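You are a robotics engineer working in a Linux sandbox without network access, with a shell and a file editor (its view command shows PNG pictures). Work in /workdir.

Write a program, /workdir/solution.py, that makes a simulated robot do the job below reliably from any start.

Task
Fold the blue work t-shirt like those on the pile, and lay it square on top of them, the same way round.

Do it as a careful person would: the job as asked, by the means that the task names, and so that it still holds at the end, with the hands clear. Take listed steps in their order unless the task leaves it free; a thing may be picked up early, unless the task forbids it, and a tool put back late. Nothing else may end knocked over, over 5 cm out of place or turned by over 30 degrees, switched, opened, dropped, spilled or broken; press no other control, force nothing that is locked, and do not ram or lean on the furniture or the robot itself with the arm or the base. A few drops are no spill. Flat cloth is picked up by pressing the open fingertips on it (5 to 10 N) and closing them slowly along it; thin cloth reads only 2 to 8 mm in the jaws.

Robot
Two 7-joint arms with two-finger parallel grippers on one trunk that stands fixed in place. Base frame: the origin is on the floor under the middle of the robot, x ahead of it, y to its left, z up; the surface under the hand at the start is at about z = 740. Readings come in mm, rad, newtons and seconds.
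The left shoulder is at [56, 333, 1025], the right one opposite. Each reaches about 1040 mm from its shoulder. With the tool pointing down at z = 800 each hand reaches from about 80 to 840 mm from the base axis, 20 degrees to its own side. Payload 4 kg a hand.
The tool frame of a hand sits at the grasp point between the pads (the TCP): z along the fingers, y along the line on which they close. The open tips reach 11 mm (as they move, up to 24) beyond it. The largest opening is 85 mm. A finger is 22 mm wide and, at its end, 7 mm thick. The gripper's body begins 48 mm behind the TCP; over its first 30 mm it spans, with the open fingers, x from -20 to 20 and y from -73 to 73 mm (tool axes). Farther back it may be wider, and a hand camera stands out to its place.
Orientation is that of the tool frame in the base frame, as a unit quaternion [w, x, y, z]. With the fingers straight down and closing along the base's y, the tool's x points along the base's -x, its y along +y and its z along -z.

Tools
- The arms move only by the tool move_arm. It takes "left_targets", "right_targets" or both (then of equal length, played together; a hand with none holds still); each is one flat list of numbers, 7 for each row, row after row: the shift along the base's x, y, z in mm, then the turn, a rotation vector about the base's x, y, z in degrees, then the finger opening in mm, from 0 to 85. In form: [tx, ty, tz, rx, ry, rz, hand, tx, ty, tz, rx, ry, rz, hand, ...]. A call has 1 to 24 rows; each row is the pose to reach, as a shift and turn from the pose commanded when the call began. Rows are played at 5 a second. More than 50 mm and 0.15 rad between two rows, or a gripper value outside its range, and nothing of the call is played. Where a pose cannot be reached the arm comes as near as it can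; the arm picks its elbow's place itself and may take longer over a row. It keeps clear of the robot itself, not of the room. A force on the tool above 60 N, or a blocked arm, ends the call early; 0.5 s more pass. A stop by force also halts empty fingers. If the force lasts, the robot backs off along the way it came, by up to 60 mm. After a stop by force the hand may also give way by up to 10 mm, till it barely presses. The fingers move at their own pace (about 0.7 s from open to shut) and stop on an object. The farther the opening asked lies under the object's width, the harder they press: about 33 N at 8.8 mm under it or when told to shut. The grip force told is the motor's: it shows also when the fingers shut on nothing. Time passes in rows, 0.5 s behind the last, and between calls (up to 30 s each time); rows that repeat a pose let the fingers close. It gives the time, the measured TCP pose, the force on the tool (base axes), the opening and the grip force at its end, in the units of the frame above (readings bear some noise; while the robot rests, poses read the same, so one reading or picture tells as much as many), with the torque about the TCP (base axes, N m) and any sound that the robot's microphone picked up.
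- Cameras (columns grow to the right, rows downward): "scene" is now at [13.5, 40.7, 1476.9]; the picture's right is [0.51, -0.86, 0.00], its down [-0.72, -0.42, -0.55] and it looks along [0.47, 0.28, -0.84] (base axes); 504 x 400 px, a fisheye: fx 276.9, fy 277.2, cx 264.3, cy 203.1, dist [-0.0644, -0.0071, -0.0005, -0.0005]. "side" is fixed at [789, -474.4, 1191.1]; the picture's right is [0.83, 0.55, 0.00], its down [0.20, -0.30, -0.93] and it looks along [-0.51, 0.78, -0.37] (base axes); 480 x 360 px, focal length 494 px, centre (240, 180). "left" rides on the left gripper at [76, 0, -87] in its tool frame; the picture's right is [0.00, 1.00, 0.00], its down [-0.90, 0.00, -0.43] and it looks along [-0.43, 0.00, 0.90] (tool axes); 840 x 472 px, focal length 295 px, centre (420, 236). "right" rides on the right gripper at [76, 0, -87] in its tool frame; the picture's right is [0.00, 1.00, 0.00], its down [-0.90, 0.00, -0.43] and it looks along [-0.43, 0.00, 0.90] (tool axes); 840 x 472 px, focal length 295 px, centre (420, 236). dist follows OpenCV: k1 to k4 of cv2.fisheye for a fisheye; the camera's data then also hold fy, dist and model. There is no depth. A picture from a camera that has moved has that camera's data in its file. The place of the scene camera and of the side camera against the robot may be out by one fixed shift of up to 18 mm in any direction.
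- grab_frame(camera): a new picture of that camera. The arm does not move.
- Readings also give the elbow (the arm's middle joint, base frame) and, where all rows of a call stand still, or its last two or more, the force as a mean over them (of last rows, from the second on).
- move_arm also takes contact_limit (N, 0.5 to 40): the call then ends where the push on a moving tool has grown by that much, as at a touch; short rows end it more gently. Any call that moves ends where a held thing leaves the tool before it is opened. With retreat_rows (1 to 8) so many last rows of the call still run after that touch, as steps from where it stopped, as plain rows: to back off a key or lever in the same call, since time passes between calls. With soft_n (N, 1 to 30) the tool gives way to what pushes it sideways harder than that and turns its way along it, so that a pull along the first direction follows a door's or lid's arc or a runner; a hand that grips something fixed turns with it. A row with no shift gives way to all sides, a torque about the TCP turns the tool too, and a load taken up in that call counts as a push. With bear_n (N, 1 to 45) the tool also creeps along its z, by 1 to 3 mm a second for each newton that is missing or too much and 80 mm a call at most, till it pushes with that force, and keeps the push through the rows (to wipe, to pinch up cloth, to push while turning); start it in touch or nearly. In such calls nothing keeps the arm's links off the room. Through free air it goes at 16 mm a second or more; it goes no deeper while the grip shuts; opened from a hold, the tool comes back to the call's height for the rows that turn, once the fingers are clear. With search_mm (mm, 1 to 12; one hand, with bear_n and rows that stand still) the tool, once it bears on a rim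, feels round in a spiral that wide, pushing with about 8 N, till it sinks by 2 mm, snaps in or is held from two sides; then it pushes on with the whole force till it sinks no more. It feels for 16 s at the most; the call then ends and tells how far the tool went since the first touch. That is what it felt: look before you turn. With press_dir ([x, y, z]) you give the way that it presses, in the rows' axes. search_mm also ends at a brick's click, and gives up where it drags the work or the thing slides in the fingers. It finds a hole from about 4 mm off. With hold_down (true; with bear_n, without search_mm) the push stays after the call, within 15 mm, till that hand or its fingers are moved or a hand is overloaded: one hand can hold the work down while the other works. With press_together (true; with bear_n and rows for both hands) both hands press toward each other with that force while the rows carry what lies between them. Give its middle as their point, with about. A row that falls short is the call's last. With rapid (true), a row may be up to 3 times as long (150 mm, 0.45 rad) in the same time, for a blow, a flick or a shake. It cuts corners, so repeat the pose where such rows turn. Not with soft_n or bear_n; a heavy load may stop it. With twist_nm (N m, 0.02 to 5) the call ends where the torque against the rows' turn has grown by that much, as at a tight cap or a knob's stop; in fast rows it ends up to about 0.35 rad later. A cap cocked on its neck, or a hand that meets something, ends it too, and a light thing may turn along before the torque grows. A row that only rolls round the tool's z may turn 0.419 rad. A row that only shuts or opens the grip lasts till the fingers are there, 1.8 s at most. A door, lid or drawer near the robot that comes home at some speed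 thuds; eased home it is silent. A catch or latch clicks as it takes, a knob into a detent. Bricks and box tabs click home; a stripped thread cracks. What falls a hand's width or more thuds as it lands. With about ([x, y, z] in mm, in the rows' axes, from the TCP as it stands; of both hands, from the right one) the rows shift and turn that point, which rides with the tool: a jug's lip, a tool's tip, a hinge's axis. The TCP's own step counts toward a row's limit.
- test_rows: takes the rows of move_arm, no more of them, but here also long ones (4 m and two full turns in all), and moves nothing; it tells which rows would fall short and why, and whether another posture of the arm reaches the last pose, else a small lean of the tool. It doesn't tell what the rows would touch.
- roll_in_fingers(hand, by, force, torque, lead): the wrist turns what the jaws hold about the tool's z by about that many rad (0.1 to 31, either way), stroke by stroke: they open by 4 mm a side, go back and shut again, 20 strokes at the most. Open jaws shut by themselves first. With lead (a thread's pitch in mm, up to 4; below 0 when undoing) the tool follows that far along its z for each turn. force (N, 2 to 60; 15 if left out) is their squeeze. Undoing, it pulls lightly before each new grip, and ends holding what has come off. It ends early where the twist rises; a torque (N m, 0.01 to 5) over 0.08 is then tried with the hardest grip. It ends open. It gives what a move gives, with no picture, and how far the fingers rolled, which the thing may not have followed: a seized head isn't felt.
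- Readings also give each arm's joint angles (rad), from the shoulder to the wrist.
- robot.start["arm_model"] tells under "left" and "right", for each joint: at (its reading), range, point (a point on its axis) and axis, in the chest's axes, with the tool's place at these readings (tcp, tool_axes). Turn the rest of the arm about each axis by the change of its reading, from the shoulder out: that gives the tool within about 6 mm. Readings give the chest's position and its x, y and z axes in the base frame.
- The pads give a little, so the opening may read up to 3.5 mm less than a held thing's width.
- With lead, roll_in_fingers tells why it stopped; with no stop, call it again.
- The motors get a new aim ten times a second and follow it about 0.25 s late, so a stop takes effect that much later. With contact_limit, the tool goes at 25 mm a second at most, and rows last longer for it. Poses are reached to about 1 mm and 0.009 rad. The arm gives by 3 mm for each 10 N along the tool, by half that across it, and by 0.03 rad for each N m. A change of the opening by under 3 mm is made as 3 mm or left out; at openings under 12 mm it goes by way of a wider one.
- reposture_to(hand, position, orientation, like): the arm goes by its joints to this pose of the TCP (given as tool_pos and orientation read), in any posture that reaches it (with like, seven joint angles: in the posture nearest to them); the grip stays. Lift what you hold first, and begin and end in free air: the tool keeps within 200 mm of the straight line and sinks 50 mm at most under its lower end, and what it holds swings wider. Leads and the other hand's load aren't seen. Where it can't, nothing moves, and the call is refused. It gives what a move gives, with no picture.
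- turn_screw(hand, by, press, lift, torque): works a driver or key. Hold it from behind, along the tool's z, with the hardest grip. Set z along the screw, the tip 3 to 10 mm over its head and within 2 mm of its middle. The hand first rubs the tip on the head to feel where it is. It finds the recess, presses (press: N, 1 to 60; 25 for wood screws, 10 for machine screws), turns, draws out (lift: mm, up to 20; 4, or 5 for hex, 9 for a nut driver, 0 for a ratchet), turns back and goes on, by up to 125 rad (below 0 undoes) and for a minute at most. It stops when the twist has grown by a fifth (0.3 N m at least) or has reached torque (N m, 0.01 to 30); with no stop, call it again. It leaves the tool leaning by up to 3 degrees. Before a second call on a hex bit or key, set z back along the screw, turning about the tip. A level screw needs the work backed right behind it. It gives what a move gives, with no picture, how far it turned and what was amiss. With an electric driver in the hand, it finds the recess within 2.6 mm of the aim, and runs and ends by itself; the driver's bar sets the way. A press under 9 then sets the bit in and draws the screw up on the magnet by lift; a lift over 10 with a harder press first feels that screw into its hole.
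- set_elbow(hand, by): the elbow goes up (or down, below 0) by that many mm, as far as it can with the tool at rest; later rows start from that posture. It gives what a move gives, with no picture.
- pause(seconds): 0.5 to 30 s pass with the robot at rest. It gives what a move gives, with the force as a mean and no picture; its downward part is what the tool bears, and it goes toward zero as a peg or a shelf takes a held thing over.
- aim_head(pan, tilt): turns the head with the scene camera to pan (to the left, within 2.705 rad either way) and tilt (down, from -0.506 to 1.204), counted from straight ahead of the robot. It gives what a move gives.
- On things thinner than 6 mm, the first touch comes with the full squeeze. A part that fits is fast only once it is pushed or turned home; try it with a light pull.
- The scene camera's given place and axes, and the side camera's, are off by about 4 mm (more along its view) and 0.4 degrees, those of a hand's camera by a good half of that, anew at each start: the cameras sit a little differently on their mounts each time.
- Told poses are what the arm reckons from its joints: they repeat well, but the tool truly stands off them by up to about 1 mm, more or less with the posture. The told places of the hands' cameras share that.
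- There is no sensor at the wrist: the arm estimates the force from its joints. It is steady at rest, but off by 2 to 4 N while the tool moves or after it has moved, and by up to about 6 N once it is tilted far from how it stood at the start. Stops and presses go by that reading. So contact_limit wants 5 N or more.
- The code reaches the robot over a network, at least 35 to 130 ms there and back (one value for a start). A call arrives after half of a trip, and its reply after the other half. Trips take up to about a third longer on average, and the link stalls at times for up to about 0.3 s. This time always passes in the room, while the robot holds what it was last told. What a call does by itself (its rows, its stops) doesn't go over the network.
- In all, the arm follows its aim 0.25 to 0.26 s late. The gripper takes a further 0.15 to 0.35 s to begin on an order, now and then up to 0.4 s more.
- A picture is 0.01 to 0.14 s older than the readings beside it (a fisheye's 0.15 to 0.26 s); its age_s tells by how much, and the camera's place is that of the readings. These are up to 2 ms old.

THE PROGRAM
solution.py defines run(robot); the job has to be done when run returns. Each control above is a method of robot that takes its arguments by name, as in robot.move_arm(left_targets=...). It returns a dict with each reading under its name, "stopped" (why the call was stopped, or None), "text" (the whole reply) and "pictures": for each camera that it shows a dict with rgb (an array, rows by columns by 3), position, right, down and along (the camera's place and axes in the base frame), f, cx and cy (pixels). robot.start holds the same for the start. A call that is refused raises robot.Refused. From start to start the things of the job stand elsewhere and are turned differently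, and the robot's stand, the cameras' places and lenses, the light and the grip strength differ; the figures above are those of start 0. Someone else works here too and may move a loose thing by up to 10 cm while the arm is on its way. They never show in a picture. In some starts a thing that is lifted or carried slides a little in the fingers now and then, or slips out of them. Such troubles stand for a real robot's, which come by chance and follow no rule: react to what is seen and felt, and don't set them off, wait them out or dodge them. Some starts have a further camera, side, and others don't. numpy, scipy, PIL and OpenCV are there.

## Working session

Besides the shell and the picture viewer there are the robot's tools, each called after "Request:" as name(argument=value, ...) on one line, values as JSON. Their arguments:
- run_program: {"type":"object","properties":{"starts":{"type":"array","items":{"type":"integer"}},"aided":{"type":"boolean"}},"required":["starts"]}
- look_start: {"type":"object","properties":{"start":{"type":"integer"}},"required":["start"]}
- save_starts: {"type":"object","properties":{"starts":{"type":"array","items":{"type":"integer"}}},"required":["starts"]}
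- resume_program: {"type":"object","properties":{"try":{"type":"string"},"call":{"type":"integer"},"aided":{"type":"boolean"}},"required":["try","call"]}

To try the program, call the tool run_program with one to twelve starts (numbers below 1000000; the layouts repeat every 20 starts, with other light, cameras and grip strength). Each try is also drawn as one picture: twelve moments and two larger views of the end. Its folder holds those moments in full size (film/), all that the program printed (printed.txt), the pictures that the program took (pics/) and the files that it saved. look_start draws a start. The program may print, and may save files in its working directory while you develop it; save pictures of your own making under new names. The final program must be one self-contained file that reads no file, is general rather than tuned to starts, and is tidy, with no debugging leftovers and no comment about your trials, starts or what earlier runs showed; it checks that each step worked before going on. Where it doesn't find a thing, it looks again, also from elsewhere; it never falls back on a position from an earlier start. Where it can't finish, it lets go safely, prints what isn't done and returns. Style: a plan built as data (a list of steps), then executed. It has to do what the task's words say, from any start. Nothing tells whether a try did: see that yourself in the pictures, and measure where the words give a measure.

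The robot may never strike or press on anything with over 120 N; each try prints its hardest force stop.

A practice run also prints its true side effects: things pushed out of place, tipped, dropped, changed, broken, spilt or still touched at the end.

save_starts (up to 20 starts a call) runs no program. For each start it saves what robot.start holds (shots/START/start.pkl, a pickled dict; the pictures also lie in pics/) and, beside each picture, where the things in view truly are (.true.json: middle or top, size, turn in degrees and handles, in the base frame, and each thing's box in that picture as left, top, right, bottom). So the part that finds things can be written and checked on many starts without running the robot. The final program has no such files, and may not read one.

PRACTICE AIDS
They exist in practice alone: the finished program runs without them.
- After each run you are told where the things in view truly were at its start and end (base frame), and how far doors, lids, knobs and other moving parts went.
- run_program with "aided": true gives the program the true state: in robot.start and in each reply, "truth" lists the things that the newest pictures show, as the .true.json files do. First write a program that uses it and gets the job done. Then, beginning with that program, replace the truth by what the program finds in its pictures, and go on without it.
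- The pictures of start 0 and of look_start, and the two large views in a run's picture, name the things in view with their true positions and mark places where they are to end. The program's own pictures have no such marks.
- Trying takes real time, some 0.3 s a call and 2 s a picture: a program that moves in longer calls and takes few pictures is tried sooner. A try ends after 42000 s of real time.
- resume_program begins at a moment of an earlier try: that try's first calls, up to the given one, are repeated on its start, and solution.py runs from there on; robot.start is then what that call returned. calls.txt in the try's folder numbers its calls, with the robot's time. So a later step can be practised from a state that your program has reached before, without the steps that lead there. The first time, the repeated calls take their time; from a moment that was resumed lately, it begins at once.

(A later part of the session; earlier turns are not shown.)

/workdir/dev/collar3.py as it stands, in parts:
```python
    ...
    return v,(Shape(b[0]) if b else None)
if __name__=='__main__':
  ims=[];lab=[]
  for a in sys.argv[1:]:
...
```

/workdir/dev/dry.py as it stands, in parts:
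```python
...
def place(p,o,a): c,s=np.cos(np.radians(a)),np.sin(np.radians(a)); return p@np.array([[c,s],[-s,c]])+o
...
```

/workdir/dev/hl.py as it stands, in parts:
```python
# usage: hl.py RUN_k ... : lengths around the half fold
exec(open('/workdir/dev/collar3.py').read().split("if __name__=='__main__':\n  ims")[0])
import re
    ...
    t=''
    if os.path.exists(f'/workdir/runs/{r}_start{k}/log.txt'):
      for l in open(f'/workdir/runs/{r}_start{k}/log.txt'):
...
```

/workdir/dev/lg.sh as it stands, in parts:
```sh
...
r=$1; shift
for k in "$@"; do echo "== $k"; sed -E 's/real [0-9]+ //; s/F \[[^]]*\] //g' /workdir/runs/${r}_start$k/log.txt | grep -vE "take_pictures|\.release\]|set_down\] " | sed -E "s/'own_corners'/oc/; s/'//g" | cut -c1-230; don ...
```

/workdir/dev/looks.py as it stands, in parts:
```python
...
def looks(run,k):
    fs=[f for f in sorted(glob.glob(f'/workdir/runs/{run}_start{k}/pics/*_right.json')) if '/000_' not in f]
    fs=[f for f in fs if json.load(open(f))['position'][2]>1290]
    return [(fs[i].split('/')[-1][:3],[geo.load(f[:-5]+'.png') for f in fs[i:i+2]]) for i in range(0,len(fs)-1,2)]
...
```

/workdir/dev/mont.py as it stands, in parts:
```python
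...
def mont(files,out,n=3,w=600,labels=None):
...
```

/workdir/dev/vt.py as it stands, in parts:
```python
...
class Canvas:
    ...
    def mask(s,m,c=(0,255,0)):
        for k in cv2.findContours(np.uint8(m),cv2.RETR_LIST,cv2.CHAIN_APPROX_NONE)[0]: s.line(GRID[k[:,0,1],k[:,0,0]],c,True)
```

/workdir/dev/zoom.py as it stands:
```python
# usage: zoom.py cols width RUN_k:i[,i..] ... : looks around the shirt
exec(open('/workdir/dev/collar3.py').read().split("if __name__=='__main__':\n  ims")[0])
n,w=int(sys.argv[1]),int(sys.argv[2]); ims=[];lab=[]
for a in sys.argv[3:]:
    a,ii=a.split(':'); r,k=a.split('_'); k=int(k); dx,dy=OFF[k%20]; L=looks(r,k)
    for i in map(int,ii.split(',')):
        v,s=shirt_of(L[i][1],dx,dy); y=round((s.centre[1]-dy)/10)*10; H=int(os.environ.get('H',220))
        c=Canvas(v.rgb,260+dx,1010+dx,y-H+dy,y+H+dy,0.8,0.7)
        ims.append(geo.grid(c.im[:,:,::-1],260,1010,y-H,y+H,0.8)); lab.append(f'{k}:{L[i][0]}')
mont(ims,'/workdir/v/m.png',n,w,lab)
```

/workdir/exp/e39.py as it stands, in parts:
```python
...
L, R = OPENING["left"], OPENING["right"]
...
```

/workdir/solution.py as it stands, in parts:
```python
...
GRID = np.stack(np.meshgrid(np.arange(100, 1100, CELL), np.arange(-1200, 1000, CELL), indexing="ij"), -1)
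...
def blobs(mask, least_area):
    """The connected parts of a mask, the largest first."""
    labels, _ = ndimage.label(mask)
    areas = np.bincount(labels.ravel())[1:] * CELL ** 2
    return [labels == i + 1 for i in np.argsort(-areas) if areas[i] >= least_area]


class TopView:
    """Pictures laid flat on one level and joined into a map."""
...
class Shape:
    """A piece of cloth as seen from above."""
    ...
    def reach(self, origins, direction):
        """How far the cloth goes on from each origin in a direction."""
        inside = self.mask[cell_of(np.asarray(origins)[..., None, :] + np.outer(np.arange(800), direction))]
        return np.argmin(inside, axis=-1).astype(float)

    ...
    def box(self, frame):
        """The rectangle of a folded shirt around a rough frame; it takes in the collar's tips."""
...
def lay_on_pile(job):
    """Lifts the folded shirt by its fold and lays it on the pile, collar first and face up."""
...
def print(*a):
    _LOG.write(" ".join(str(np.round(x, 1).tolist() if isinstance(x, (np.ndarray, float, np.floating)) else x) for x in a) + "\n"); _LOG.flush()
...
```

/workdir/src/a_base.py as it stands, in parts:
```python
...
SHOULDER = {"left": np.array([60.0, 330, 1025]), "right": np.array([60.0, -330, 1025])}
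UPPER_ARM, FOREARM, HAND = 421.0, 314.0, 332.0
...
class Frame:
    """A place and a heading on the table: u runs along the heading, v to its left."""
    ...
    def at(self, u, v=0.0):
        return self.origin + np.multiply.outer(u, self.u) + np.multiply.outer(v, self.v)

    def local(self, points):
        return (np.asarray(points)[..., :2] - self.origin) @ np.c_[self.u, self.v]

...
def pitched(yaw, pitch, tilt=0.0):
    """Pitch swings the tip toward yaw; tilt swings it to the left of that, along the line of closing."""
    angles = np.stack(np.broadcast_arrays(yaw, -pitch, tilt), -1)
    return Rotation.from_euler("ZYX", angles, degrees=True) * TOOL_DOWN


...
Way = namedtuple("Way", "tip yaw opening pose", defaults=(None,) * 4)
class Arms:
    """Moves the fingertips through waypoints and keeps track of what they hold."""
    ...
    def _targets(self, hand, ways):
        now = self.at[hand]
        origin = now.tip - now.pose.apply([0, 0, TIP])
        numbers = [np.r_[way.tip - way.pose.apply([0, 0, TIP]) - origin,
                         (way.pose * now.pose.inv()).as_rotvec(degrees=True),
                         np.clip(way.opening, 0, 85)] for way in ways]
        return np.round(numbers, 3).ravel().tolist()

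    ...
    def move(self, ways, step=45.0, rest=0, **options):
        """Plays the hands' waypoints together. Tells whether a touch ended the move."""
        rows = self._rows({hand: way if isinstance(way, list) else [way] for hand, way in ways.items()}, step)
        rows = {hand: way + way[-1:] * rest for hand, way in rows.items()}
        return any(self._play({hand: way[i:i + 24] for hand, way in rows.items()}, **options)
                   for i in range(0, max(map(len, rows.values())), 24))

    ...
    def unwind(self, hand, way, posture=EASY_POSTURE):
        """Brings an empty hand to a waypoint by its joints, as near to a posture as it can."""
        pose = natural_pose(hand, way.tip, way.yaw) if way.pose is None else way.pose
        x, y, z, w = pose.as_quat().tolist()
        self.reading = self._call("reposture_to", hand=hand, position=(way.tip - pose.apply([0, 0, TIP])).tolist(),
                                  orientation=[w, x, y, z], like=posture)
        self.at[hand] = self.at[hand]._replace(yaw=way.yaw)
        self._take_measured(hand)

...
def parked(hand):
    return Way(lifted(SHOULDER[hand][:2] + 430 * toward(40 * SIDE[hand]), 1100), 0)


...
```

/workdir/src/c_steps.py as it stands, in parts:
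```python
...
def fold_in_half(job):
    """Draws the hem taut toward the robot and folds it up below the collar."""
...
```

View /workdir/v/m.png

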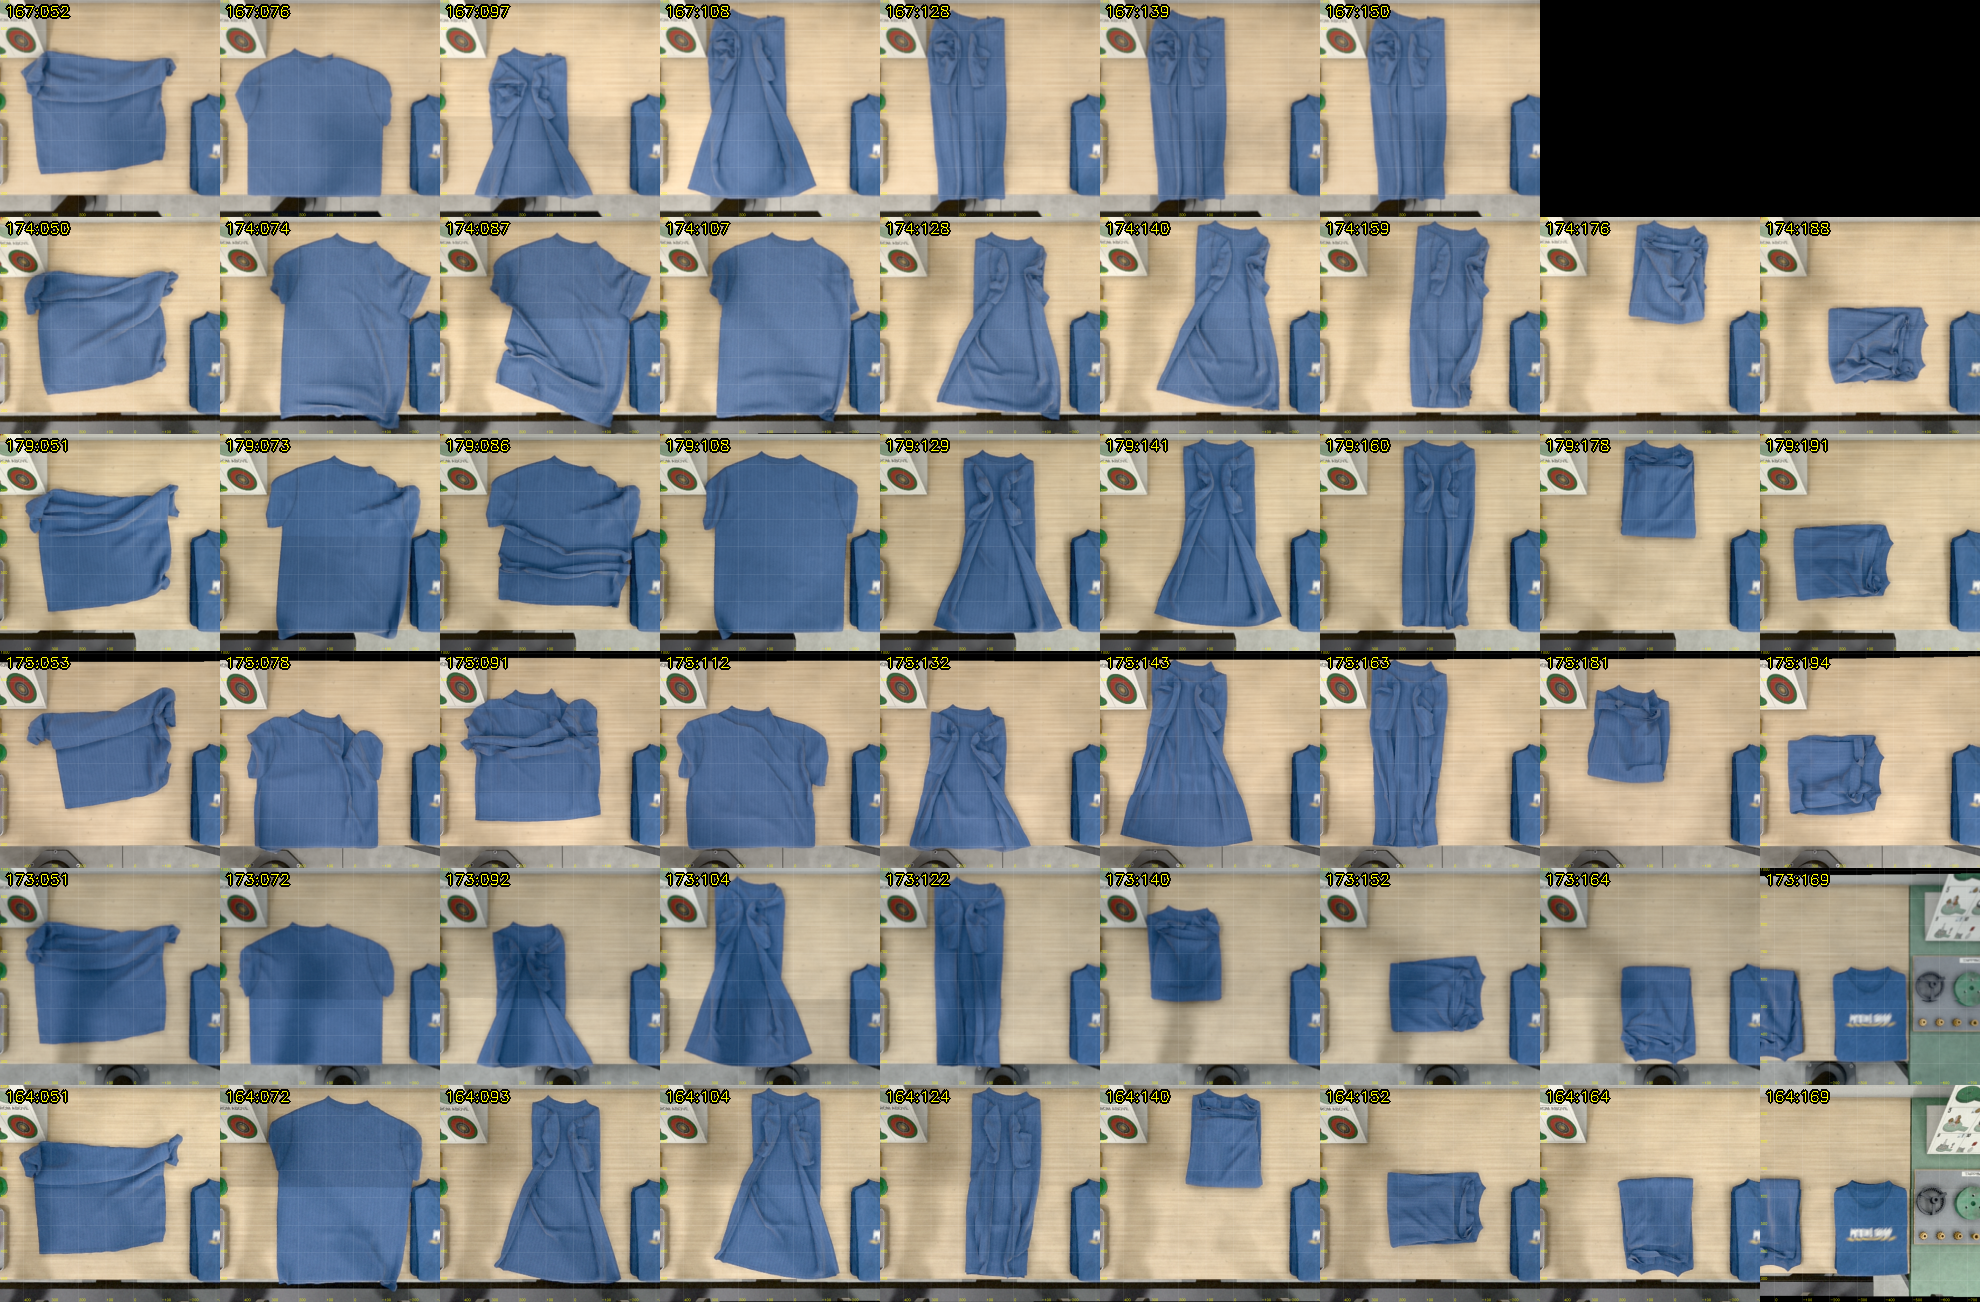

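```bash
cd /workdir && cat > dev/place.py <<'X'
# usage: place.py RUN_k ... : the shirt on the pile, against the pile as seen just before
exec(open('/workdir/dev/collar3.py').read().split("if __name__=='__main__':\n  ims")[0])
import re
ims=[];lab=[]
def pile_of(P,z,T):
    v=TopView(P,z); low=TopView(P,749).cloth
    ms=[m for m in blobs(v.cloth&low,40000) if (v.logo&m).sum()>250]
    if not ms: return v,None
    return v,Shape(ms[0])
def bar(v,s):
    r,g,b=np.moveaxis(v.rgb,-1,0); m=blobs((s.depth>15)&(v.warmth>0.12)&v.logo,100)
    if not m: return np.zeros(2),0
    p=GRID[m[0]]; return p.mean(0),-np.degrees(np.arctan(np.polyfit(p[:,1],p[:,0],1)[0]))
for a in sys.argv[1:]:
    r,k=a.split('_'); k=int(k); dx,dy=OFF[k%20]; L=looks(r,k); T=Frame((481+dx,-352+dy),1)
    n=[int(x[0]) for x in L]; lefts=[int(f.split('/')[-1][:3]) for f in glob.glob(f'/workdir/runs/{r}_start{k}/pics/*_left.json')]
    j=next(i for i in range(len(L)) if n[i]>max(lefts))
    i=min((j-1,j-2),key=lambda i:abs(L[i][1][0]['position'][1]-L[j][1][0]['position'][1]))
    v0,s0=pile_of(L[i][1],769,T); v1,s1=pile_of(L[j][1],790,T)
    b0=s0.box(Frame(GRID[v0.logo&s0.mask].mean(0),0)); F=b0.frame; b1=s1.box(F)
    al=np.arange(-100,101,10.)
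    def edges(s): return [s.reach(F.at(al),F.v),s.reach(F.at(al),-F.v),s.reach(F.at(0,al),-F.u)]
    d=[y-x for x,y in zip(edges(s0),edges(s1))]; u0,w0=F.local(s0.points).T; u,w=F.local(s1.points).T
    (c0,a0),(c1,a1)=bar(v0,s0),bar(v1,s1)
    t=''
    if os.path.exists(f'/workdir/runs/{r}_start{k}/log.txt'):
        ls=[l for l in open(f'/workdir/runs/{r}_start{k}/log.txt') if '[lay_on_pile.carry' in l]
        t='lean '+'/'.join(re.findall(r'lean (\d+)',ls[-1]))+' w '+'/'.join(re.findall(r' w ([\d.]+)',ls[-1]))
    print(a,f'pile {b0.length:.0f}x{b0.width:.0f} {F.angle:+.1f} end {b1.length:.0f}x{b1.width:.0f} | beyond: far {u.max()-u0.max():+.0f} near {u0.min()-u.min():+.0f} left {w.max()-w0.max():+.0f} right {w0.min()-w.min():+.0f} | near edge r/l {d[2][:4].mean():+.0f}/{d[2][-4:].mean():+.0f} | bar',np.round(F.local(c1)-F.local(c0)),f'{a1-a0:+.1f}',t,flush=True)
    o=F.origin; c=Canvas(v1.rgb,o[0]-240,o[0]+240,o[1]-200,o[1]+200,0.8,0.7); c.mask(s0.mask); ims.append(c.im); lab.append(a)
mont(ims,'/workdir/v/m.png',min(len(ims),int(os.environ.get('C',6))),int(os.environ.get('W',330)),lab)
X
python3 dev/place.py 042_{169,178,163,166,161,171} 045_{179,164,174,175,173}
cat src/a_base.py > solution.py && cat >> solution.py <<'X'

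def run(robot):
    arms = Arms(robot)
    print([j["range"] for j in robot.start["arm_model"]["right"]["joints"]] if "joints" in robot.start["arm_model"]["right"] else robot.start["arm_model"]["right"])
    arms.unwind("left", parked("left")); arms.unwind("right", parked("right"))
    for y in (-250, -293, -330, -400):
        arms.move({"right": Way(np.array([330., y, 860]), -90, 52)})
        ways = [Way(np.array([x, y, 745.]), -90, 52, pitched(-90, 0, 5)) for x in (360, 340, 320, 310, 300, 290, 280, 260, 240)]
        r = robot.test_rows(right_targets=arms._targets("right", ways))
        print(y, [round(np.linalg.norm(w.tip - w.pose.apply([0, 0, HAND]) - SHOULDER["right"])) for w in ways], r["text"].replace("\n", " ")[:500])
X
```

```text
042_169 pile 362x274 +1.9 end 383x271 | beyond: far +12 near +11 left -6 right -3 | near edge r/l +8/+12 | bar [17.  6.] +6.3 lean 19/2 w 8.8/9.2
042_178 pile 358x272 +1.1 end 384x282 | beyond: far +9 near +21 left -6 right +14 | near edge r/l +16/+20 | bar [ 17. -16.] +0.7 lean 39/1 w 8.0/7.5
042_163 pile 356x274 +1.1 end 376x294 | beyond: far +13 near +9 left +6 right +19 | near edge r/l -0/+10 | bar [22. -7.] +1.0 lean 8/1 w 6.8/5.2
042_166 pile 358x272 +3.6 end 370x279 | beyond: far +9 near -1 left +4 right +16 | near edge r/l -0/-2 | bar [ 10. -17.] +3.6 lean 31/1 w 7.0/8.2
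042_161 pile 353x270 +3.6 end 362x286 | beyond: far +0 near +8 left +10 right +8 | near edge r/l +3/+12 | bar [-0. -2.] +1.4 lean 25/1 w 8.1/7.6
042_171 pile 360x276 +1.0 end 364x299 | beyond: far +9 near -5 left +14 right +14 | near edge r/l -3/-4 | bar [6. 4.] +15.2 lean 1/1 w 5.6/5.6
045_179 pile 359x274 +4.0 end 378x275 | beyond: far -2 near +22 left +5 right +2 | near edge r/l +14/+24 | bar [ 1. -7.] +2.7 lean 38/1 w 7.3/7.6
045_164 pile 360x275 +1.9 end 377x269 | beyond: far +8 near +10 left -6 right +1 | near edge r/l +6/+14 | bar [  8. -11.] +4.3 lean 18/1 w 7.6/8.0
045_174 pile 360x272 +2.3 end 380x288 | beyond: far +8 near +9 left +16 right +8 | near edge r/l +13/+8 | bar [ 16. -20.] +0.7 lean 19/2 w 3.2/7.2
045_175 pile 356x281 -1.1 end 365x297 | beyond: far +12 near -1 left +11 right +6 | near edge r/l +0/-2 | bar [ 14. -19.] +0.8 lean 31/0 w 7.6/7.9
045_173 pile 358x273 +1.1 end 364x272 | beyond: far -4 near +22 left +10 right -6 | near edge r/l +8/+20 | bar [-6.  6.] +5.3 lean 4/1 w 8.0/8.0
```

Request:
run_program(starts=[18], aided=true)

```text
start 18: the program ran to its end; ended at 22 s after 10 calls; force stops 0; side effects: none; picture: runs/046_start18/film.png
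truly, at the start (base frame, mm): blue work t-shirt middle [492.0, -369.0, 777.0], its own corners (two of the hem, then the upper outer ends) [[400.0, -423.0, 742.0], [481.0, -337.0, 742.0], [385.0, -269.0, 741.0], [452.0, -432.0, 741.0]], the middle of its top edge [584.0, -253.0, 742.0], 14% lying open; pot brush middle [634.0, 105.0, 802.0], turned -90.0 degrees; brush pot middle [536.0, 95.0, 765.0], turned -90.0 degrees; folded blue t-shirt middle [381.0, -752.0, 769.0], turned -89.0 degrees; folded blue t-shirt middle [398.0, -747.0, 749.0], turned -91.0 degrees; brush block middle [634.0, 105.0, 753.0], turned -90.0 degrees; red towel middle [382.0, 197.0, 767.0], its own corners [[353.0, 218.0, 745.0], [309.0, 95.0, 745.0], [459.0, 153.0, 768.0], [477.0, 315.0, 741.0]], 25% lying open; pot strainer middle [520.0, 191.0, 760.0], turned -90.0 degrees
truly, at the end (base frame, mm): blue work t-shirt middle [492.0, -369.0, 777.0], its own corners (two of the hem, then the upper outer ends) [[400.0, -423.0, 742.0], [481.0, -337.0, 742.0], [385.0, -269.0, 741.0], [452.0, -432.0, 741.0]], the middle of its top edge [584.0, -253.0, 742.0], 14% lying open; folded blue t-shirt middle [381.0, -752.0, 769.0], turned -89.0 degrees; folded blue t-shirt middle [398.0, -747.0, 749.0], turned -91.0 degrees
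{'at': [0.30997, 0.20839, 0.86935, 1.62508, -0.16144, 1.38335, -2.56232], 'range': [[-3.05433, 3.05433], [-2.19911, 2.19911], [-3.05433, 3.05433], [0.03491, 2.53073], [-3.05433, 3.05433], [-2.04204, 2.04204], [-3.05433, 3.05433]], 'point': [[60.0, -330.0, -128.4], [61.6, -335.1, 0.0], [105.0, -327.9, 205.8], [149.8, -309.3, 410.6], [324.5, -415.9, 370.8], [411.7, -472.7, 351.0], [411.8, -472.6, 183.6]], 'axis': [[0.0, 0.0, 1.0], [-0.305, 0.9523, 0.0], [-0.1971, -0.0631, -0.9784], [0.5149, 0.8426, -0.158], [-0.8224, 0.5375, 0.1864], [0.5471, 0.8371, -0.0002], [0.0001, 0.0001, 1.0]], 'slides': [False, False, False, False, False, False, False], 'tcp': [411.8, -472.6, 41.5], 'tool_axes': [[-1.0, -0.0005, 0.0001], [-0.0005, 1.0, -0.0001], [-0.0001, -0.0001, -1.0]]}
-250 [287, 268, 250, 241, 231, 222, 213, 196, 178] right hand would fall short: row 4, 5, 6, 7, 8, 9 (row 4: joint 4 at its end (1 is at the shoulder); short by 3.0 mm and 0.0 rad; no clear posture reaches the last pose from here; it does with the tool turned by [-0.192, 0.192, -0.017] rad about the base axes)
-293 [278, 259, 239, 230, 220, 211, 201, 182, 164] right hand would fall short: row 3, 4, 5, 6, 7, 8, 9 (row 3: joint 4 at its end (1 is at the shoulder); short by 3.0 mm and 0.0 rad; no clear posture reaches the last pose from here; it does with the tool turned by [-0.192, 0.192, -0.017] rad about the base axes)
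-330 [276, 256, 237, 227, 217, 207, 198, 178, 159] right hand would fall short: row 3, 4, 5, 6, 7, 8, 9 (row 3: joint 4 at its end (1 is at the shoulder); short by 6.0 mm and 0.0 rad; no clear posture reaches the last pose from here; it does with the tool turned by [0.0, 0.262, 0.0] rad about the base axes)
-400 [285, 266, 247, 237, 228, 219, 210, 192, 174] right hand would fall short: row 4, 5, 6, 7, 8, 9 (row 4: joint 4 at its end (1 is at the shoulder); short by 6.0 mm and 0.0 rad; no clear posture reaches the last pose from here; it does with the tool turned by [0.0, 0.262, 0.0] rad about the base axes)
```

```bash
cd /workdir && for d in runs/04[125]_*; do echo -n "$(basename $d) "; grep -c "fold_in_half.take_edges" $d/log.txt | tr '\n' ' '; grep "fold_in_half.take_edges" $d/log.txt | tail -1 | sed -E 's/^[^|]*//; s/F \[[^]]*\] //g; s/J \[[^]]*\]//g' | tr '\n' ' '; grep "fold_in_half.fold_over" $d/log.txt | tail -1 | grep -oE " w [0-9.]+" | tr '\n' ' '; echo; done; H=190 python3 dev/zoom.py 6 320 045_174:10,11 045_179:10,11 045_175:10,11 045_164:8,9 045_173:8,9 042_178:7,8
```

```text
041_start0 1 | l [334, 274, 747] lean 12 w 6.4 g 17.0 | r [330, 85, 745] lean 5 w 6.0 g 13.4  w 4.8  w 4.3 
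041_start10 1 | l [332, -83, 747] lean 6 w 6.8 g 17.5 | r [332, -278, 749] lean 13 w 7.7 g 20.9  w 5.9  w 6.8 
041_start19 1 | l [236, -310, 746] lean 6 w 6.3 g 17.5 | r [250, -481, 748] lean 15 w 2.4 g 12.7  w 5.1  w 2.4 
041_start2 1 | l [280, 62, 747] lean 5 w 4.9 g 25.7 | r [280, -123, 746] lean 5 w 7.6 g 14.8  w 4.9  w 6.1 
041_start4 1 | l [261, 58, 746] lean 6 w 6.0 g 20.0 | r [241, -123, 746] lean 6 w 3.6 g 33.8  w 5.2  w 3.6 
041_start5 2 | l [253, 54, 751] lean 5 w 3.6 g 27.2  w 3.6  w 4.8 
042_start161 1 | l [328, -176, 745] lean 6 w 6.8 g 12.7 | r [328, -365, 747] lean 16 w 5.1 g 24.2  w 5.9  w 4.9 
042_start163 1 | l [347, 123, 745] lean 5 w 4.0 g 36.8 | r [343, -73, 746] lean 5 w 2.8 g 27.5  w 4.0  w 2.8 
042_start166 1 | l [294, -208, 746] lean 6 w 6.6 g 21.3 | r [288, -411, 749] lean 21 w 4.7 g 25.8  w 6.2  w 4.3 
042_start169 2 | l [256, 63, 752] lean 5 w 4.3 g 19.7 | r [230, -134, 753] lean 8 w 6.5 g 9.4  w 4.3  w 5.9 
042_start171 2 | l [329, 271, 755] lean 13 w 2.4 g 11.8  w 2.4  w 4.0 
042_start178 2 | r [235, -434, 753] lean 26 w 3.2 g 4.6  w 3.5  w 3.2 
045_start164 1 | l [240, 49, 746] lean 5 w 6.0 g 24.6 | r [236, -124, 746] lean 7 w 6.4 g 22.8  w 5.2  w 6.0 
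045_start167 0 
045_start173 2 | r [326, 75, 751] lean 5 w 4.0 g 10.7  w 4.8  w 4.0 
045_start174 2 | l [239, 34, 751] lean 5 w 3.6 g 9.5  w 3.6  w 3.2 
045_start175 2 | r [382, -466, 753] lean 5 w 4.0 g 5.4  w 4.9  w 4.0 
045_start179 2 | l [228, -287, 748] lean 5 w 3.2 g 27.2  w 3.2  w 5.1 
```

View /workdir/v/m.png

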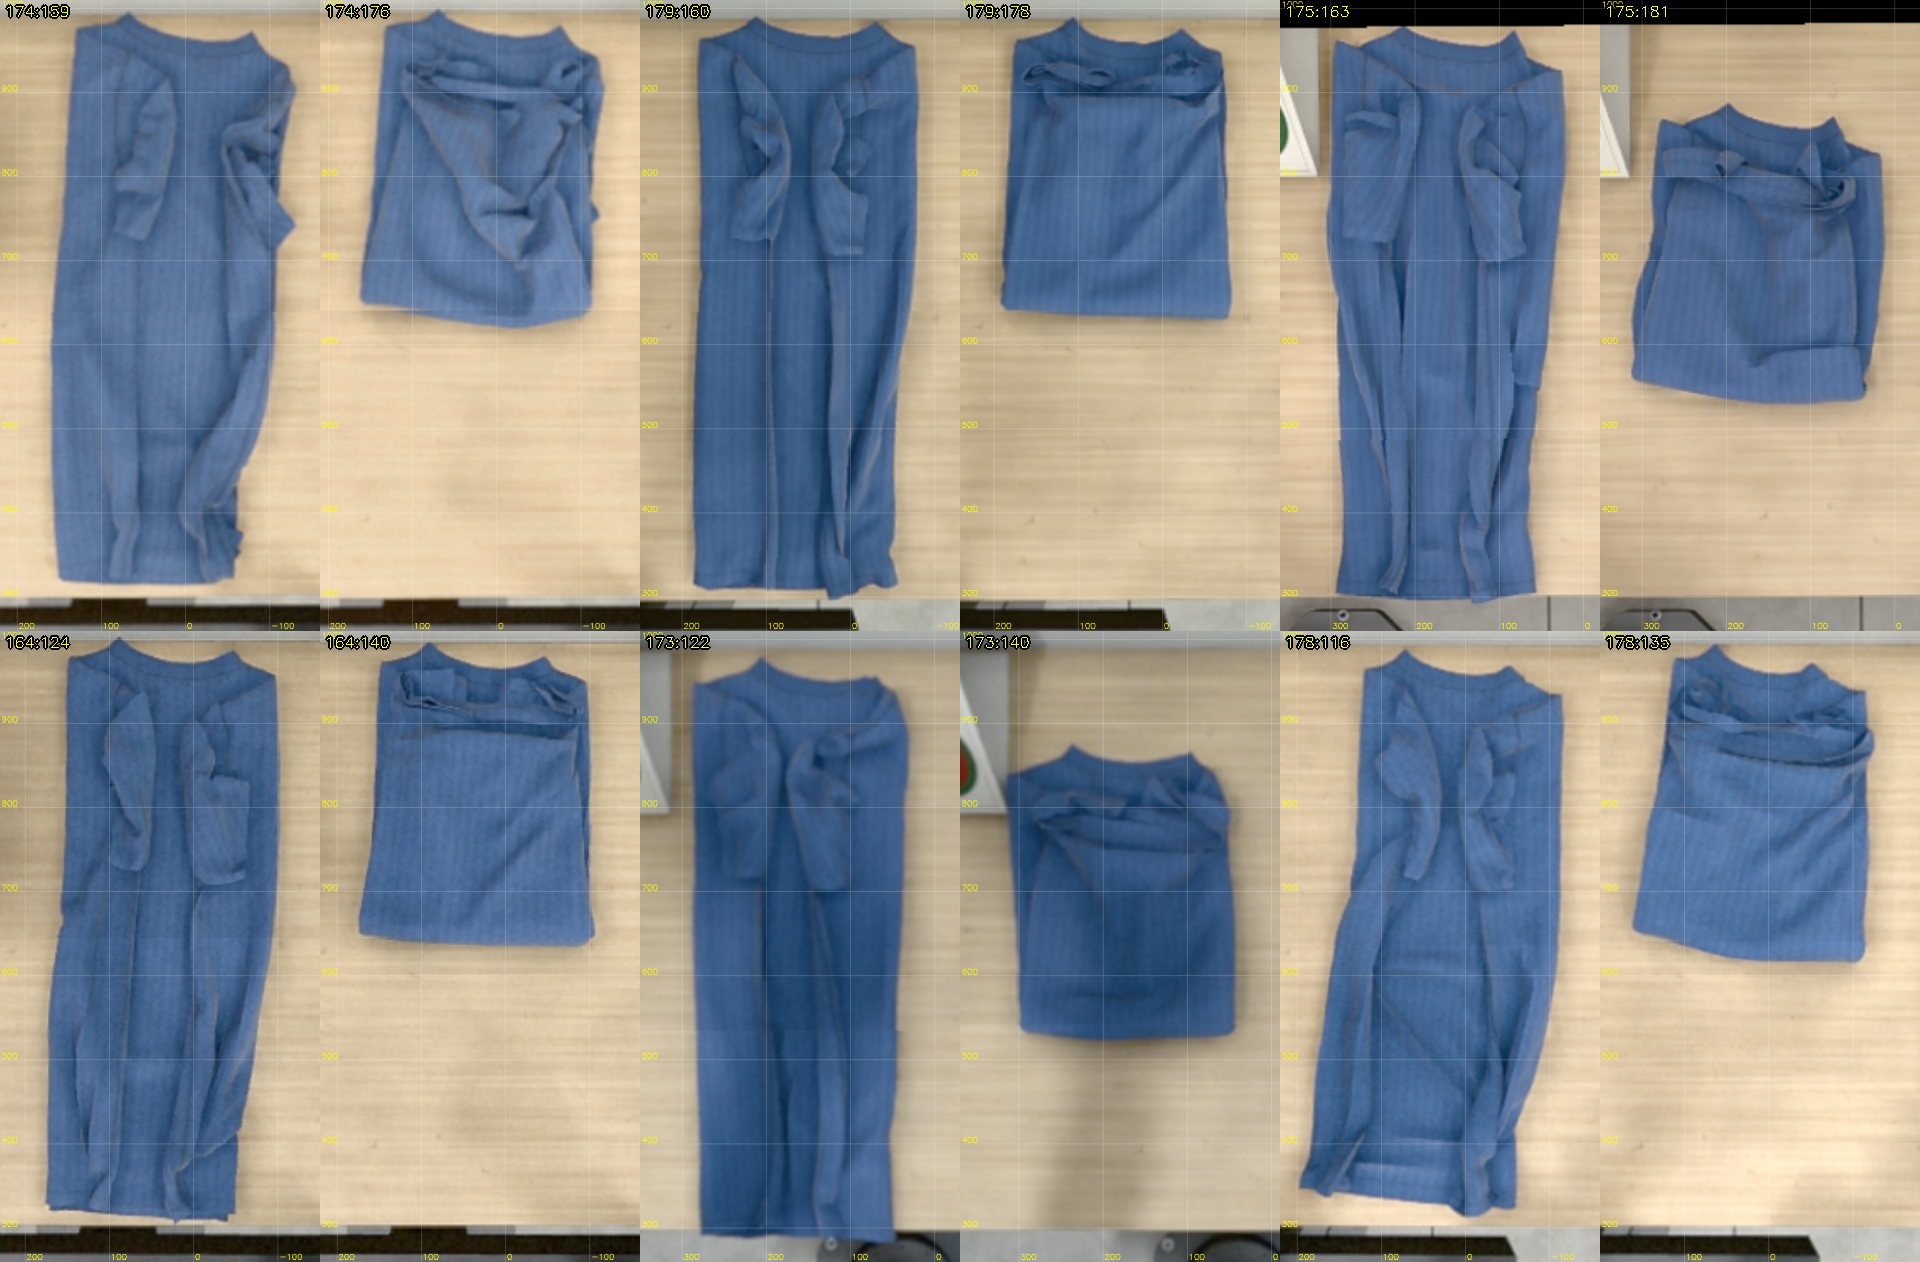

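```bash
cd /workdir && sed -E 's/real [0-9]+ //' runs/045_start174/log.txt | grep -E "draw_hem|slide|fold_in\.|fold_in_half" | cut -c1-200; C=4 W=480 python3 dev/sym.py 045_174:5,7,8 045_179:7 045_175:7 045_173:5 045_164:5 045_167:5 | sed 's/np.float64//g'
```

```text
60 [slide.set_down] t 133.0  | l [264, 106, 860] lean 0 F [-0.2, 0.3, 0.4] w 85.2 g 0.0 | r [245, -221, 860] lean 6 F [1.8, 1.9, 2.1] w 84.8 g 0.1
63 [slide.set_down] t 135.4  | l [263, 106, 741] lean 0 F [-0.1, 1.8, 0.5] w 85.2 g 0.1 | r [245, -221, 748] lean 14 F [0.6, 0.7, 1.1] w 84.8 g 0.1
64 [slide.set_down] t 136.6  | l [263, 106, 736] lean 0 F [0.6, 0.7, 1.7] w 85.2 g 0.0 | r [245, -221, 746] lean 15 F [-0.1, 0.8, 1.0] w 84.8 g 0.0
65 [draw_hem_up.slide] t 138.3  | l [395, 98, 733] lean 0 F [-1.7, 0.9, 1.0] w 85.2 g 0.0 | r [378, -227, 740] lean 0 F [-1.2, 0.3, 1.8] w 84.8 g 0.1
66 [draw_hem_up.slide] t 139.4  | l [395, 98, 822] lean 0 F [0.7, 1.5, 2.1] w 85.2 g 0.0 | r [377, -227, 830] lean 0 F [0.3, -1.8, 0.3] w 84.8 g 0.0
94 [fold_in.pinch] t 203.9  | l [684, 170, 748] lean 0 F [0.6, 0.1, 6.5] w 7.2 g 3.1 | r [670, -291, 749] lean 0 F [0.3, 1.7, 7.2] w 7.2 g 7.5
95 [fold_in.pinch] t 206.3  | l [683, 172, 751] lean 0 F [-1.1, 1.1, 1.2] w 4.4 g 30.5 | r [670, -293, 754] lean 0 F [-0.9, 1.8, 0.5] w 6.4 g 5.2
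96 [fold_in.fold_over] t 209.2  | l [677, -73, 758] lean 7 F [-0.6, 0.7, 1.8] w 4.4 g 30.8
99 [fold_in.fold_over] t 214.9  | r [684, -150, 759] lean 0 F [-0.2, -1.1, -0.4] w 6.4 g 4.3
107 [slide.set_down] t 230.6  | r [726, -97, 859] lean 4 F [-0.5, -0.4, 1.4] w 85.2 g 0.0
109 [slide.set_down] t 232.1  | r [725, -96, 739] lean 1 F [-1.3, -0.9, 2.3] w 85.2 g 0.4
110 [slide.set_down] t 233.2  | r [725, -96, 737] lean 1 F [-2.1, -1.4, 2.8] w 85.2 g 0.5
111 [slide_up.slide] t 234.2  | r [780, -100, 737] lean 10 F [-1.1, -0.6, 2.8] w 85.2 g 1.1
112 [slide_up.slide] t 235.3  | r [781, -100, 825] lean 12 F [-0.2, -1.2, -0.2] w 85.2 g 0.0
122 [fold_in.pinch] t 254.9  | l [304, 149, 745] lean 0 F [-0.6, 0.8, 6.8] w 7.2 g 4.7 | r [266, -240, 746] lean 9 F [0.9, -0.2, 7.3] w 3.2 g 29.7
123 [fold_in.pinch] t 256.6  | l [303, 150, 750] lean 0 F [0.0, 0.2, 0.0] w 3.6 g 31.6
124 [fold_in.fold_over] t 258.9  | l [257, -19, 758] lean 0 F [1.5, 0.7, 1.4] w 3.6 g 31.6
127 [fold_in.fold_over] t 264.9  | r [279, -112, 760] lean 0 F [-0.1, -0.5, 1.9] w 3.2 g 30.0
139 [fold_in_half.take_edges] t 291.5  | l [238, 33, 746] lean 5 F [0.4, 0.8, 7.5] w 4.0 g 11.1 | r [236, -135, 749] lean 8 F [1.5, 0.9, 7.1] w 3.6 g 31.9 J [1.0, 0.5, 0.1, 2.4, 0.4, 0.3, -3.0]
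140 [fold_in_half.take_edges] t 292.7  | l [239, 34, 751] lean 5 F [-0.4, 1.5, -1.2] w 3.6 g 9.5
141 [fold_in_half.carry] t 293.6  | l [243, 35, 753] lean 0 F [-1.8, -0.3, -0.4] w 3.6 g 8.8 | r [230, -137, 753] lean 6 F [1.1, 0.5, 0.8] w 3.2 g 31.7
142 [fold_in_half.fold_over] t 299.1  | l [803, -9, 769] lean 21 F [-2.3, 1.3, 1.4] w 3.6 g 9.4 | r [790, -181, 769] lean 9 F [-0.8, -0.4, 1.6] w 3.2 g 31.8
149 [slide.set_down] t 313.5  | l [602, 15, 859] lean 0 F [0.8, 0.2, 0.0] w 40.4 g 0.1 | r [796, -183, 858] lean 12 F [-1.3, -1.8, 0.1] w 39.6 g 0.0
152 [slide.set_down] t 315.0  | l [602, 15, 752] lean 0 F [-0.7, 2.0, 2.4] w 40.4 g 0.3 | r [796, -183, 757] lean 10 F [-1.2, 0.1, 4.7] w 40.0 g 0.1
153 [slide.set_down] t 316.1  | l [602, 15, 751] lean 0 F [-0.4, 1.8, 3.8] w 40.4 g 0.0 | r [796, -183, 757] lean 10 F [-1.8, 0.5, 5.2] w 40.0 g 0.2
154 [turn_round.slide] t 320.3  | l [540, 73, 750] lean 0 F [1.4, 2.3, 5.7] w 40.8 g 0.5 | r [358, -140, 752] lean 0 F [5.0, -0.8, 4.9] w 40.0 g 1.5
155 [turn_round.slide] t 322.0  | l [538, 72, 837] lean 0 F [-0.7, 0.7, 0.1] w 40.4 g 0.1 | r [360, -139, 841] lean 1 F [-0.1, 1.2, 0.0] w 39.6 g 0.0
160 [slide.set_down] t 332.0  | l [353, 67, 859] lean 0 F [-1.5, 0.2, 0.1] w 40.4 g 0.1 | r [540, -136, 859] lean 0 F [0.0, -0.6, 0.7] w 40.0 g 0.1
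163 [slide.set_down] t 334.4  | l [352, 67, 754] lean 0 F [-0.3, 1.0, 7.2] w 39.6 g 0.2 | r [540, -136, 752] lean 0 F [-1.0, 0.5, 3.3] w 40.4 g 0.5
164 [slide.set_down] t 335.5  | l [352, 67, 754] lean 0 F [-0.7, 1.9, 5.6] w 39.6 g 0.0 | r [540, -136, 751] lean 0 F [-1.4, 0.2, 3.7] w 40.4 g 0.3
165 [turn_round.slide] t 339.7  | l [499, 47, 754] lean 0 F [-2.7, 3.0, 5.0] w 40.0 g 0.4 | r [289, -135, 749] lean 0 F [2.6, -0.1, 3.7] w 40.4 g 0.6
166 [turn_round.slide] t 340.8  | l [499, 47, 842] lean 0 F [0.3, 0.3, -0.7] w 39.6 g 0.1 | r [289, -134, 837] lean 0 F [1.6, 0.1, 0.0] w 40.4 g 0.0
045_174 5 ang -3.2 len 663 shear mean 27 abs 27 max 41 sleeves [(283.0), (295.0)] body [228. 229.] 457.0 collar -16.0 top [163. 136.]
045_174 7 ang -1.7 len 658 shear mean 20 abs 20 max 55 sleeves [(274.0), (263.0)] body [233. 236.] 469.0 collar -18.0 top [164. 144.]
045_174 8 ang -4.3 len 642 shear mean 24 abs 25 max 175 sleeves [(140.0), (141.0)] body [156. 158.] 314.0 collar 14.0 top [88. 64.]
045_179 7 ang -1.3 len 662 shear mean 13 abs 13 max 19 sleeves [(282.0), (277.0)] body [238. 237.] 475.0 collar 6.0 top [166. 153.]
045_175 7 ang -1.8 len 514 shear mean 19 abs 20 max 33 sleeves [(275.0), (275.0)] body [234. 229.] 463.0 collar 14.0 top [172. 152.]
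045_173 5 ang 0.0 len 519 shear mean 9 abs 10 max 20 sleeves [(280.0), (283.0)] body [240. 239.] 479.0 collar 20.0 top [166. 157.]
045_164 5 ang -2.9 len 679 shear mean 14 abs 14 max 19 sleeves [(283.0), (279.0)] body [238. 239.] 477.0 collar 2.0 top [163. 150.]
045_167 5 ang -0.4 len 541 shear mean 14 abs 14 max 25 sleeves [(289.0), (276.0)] body [244. 243.] 487.0 collar 8.0 top [165. 151.]
```

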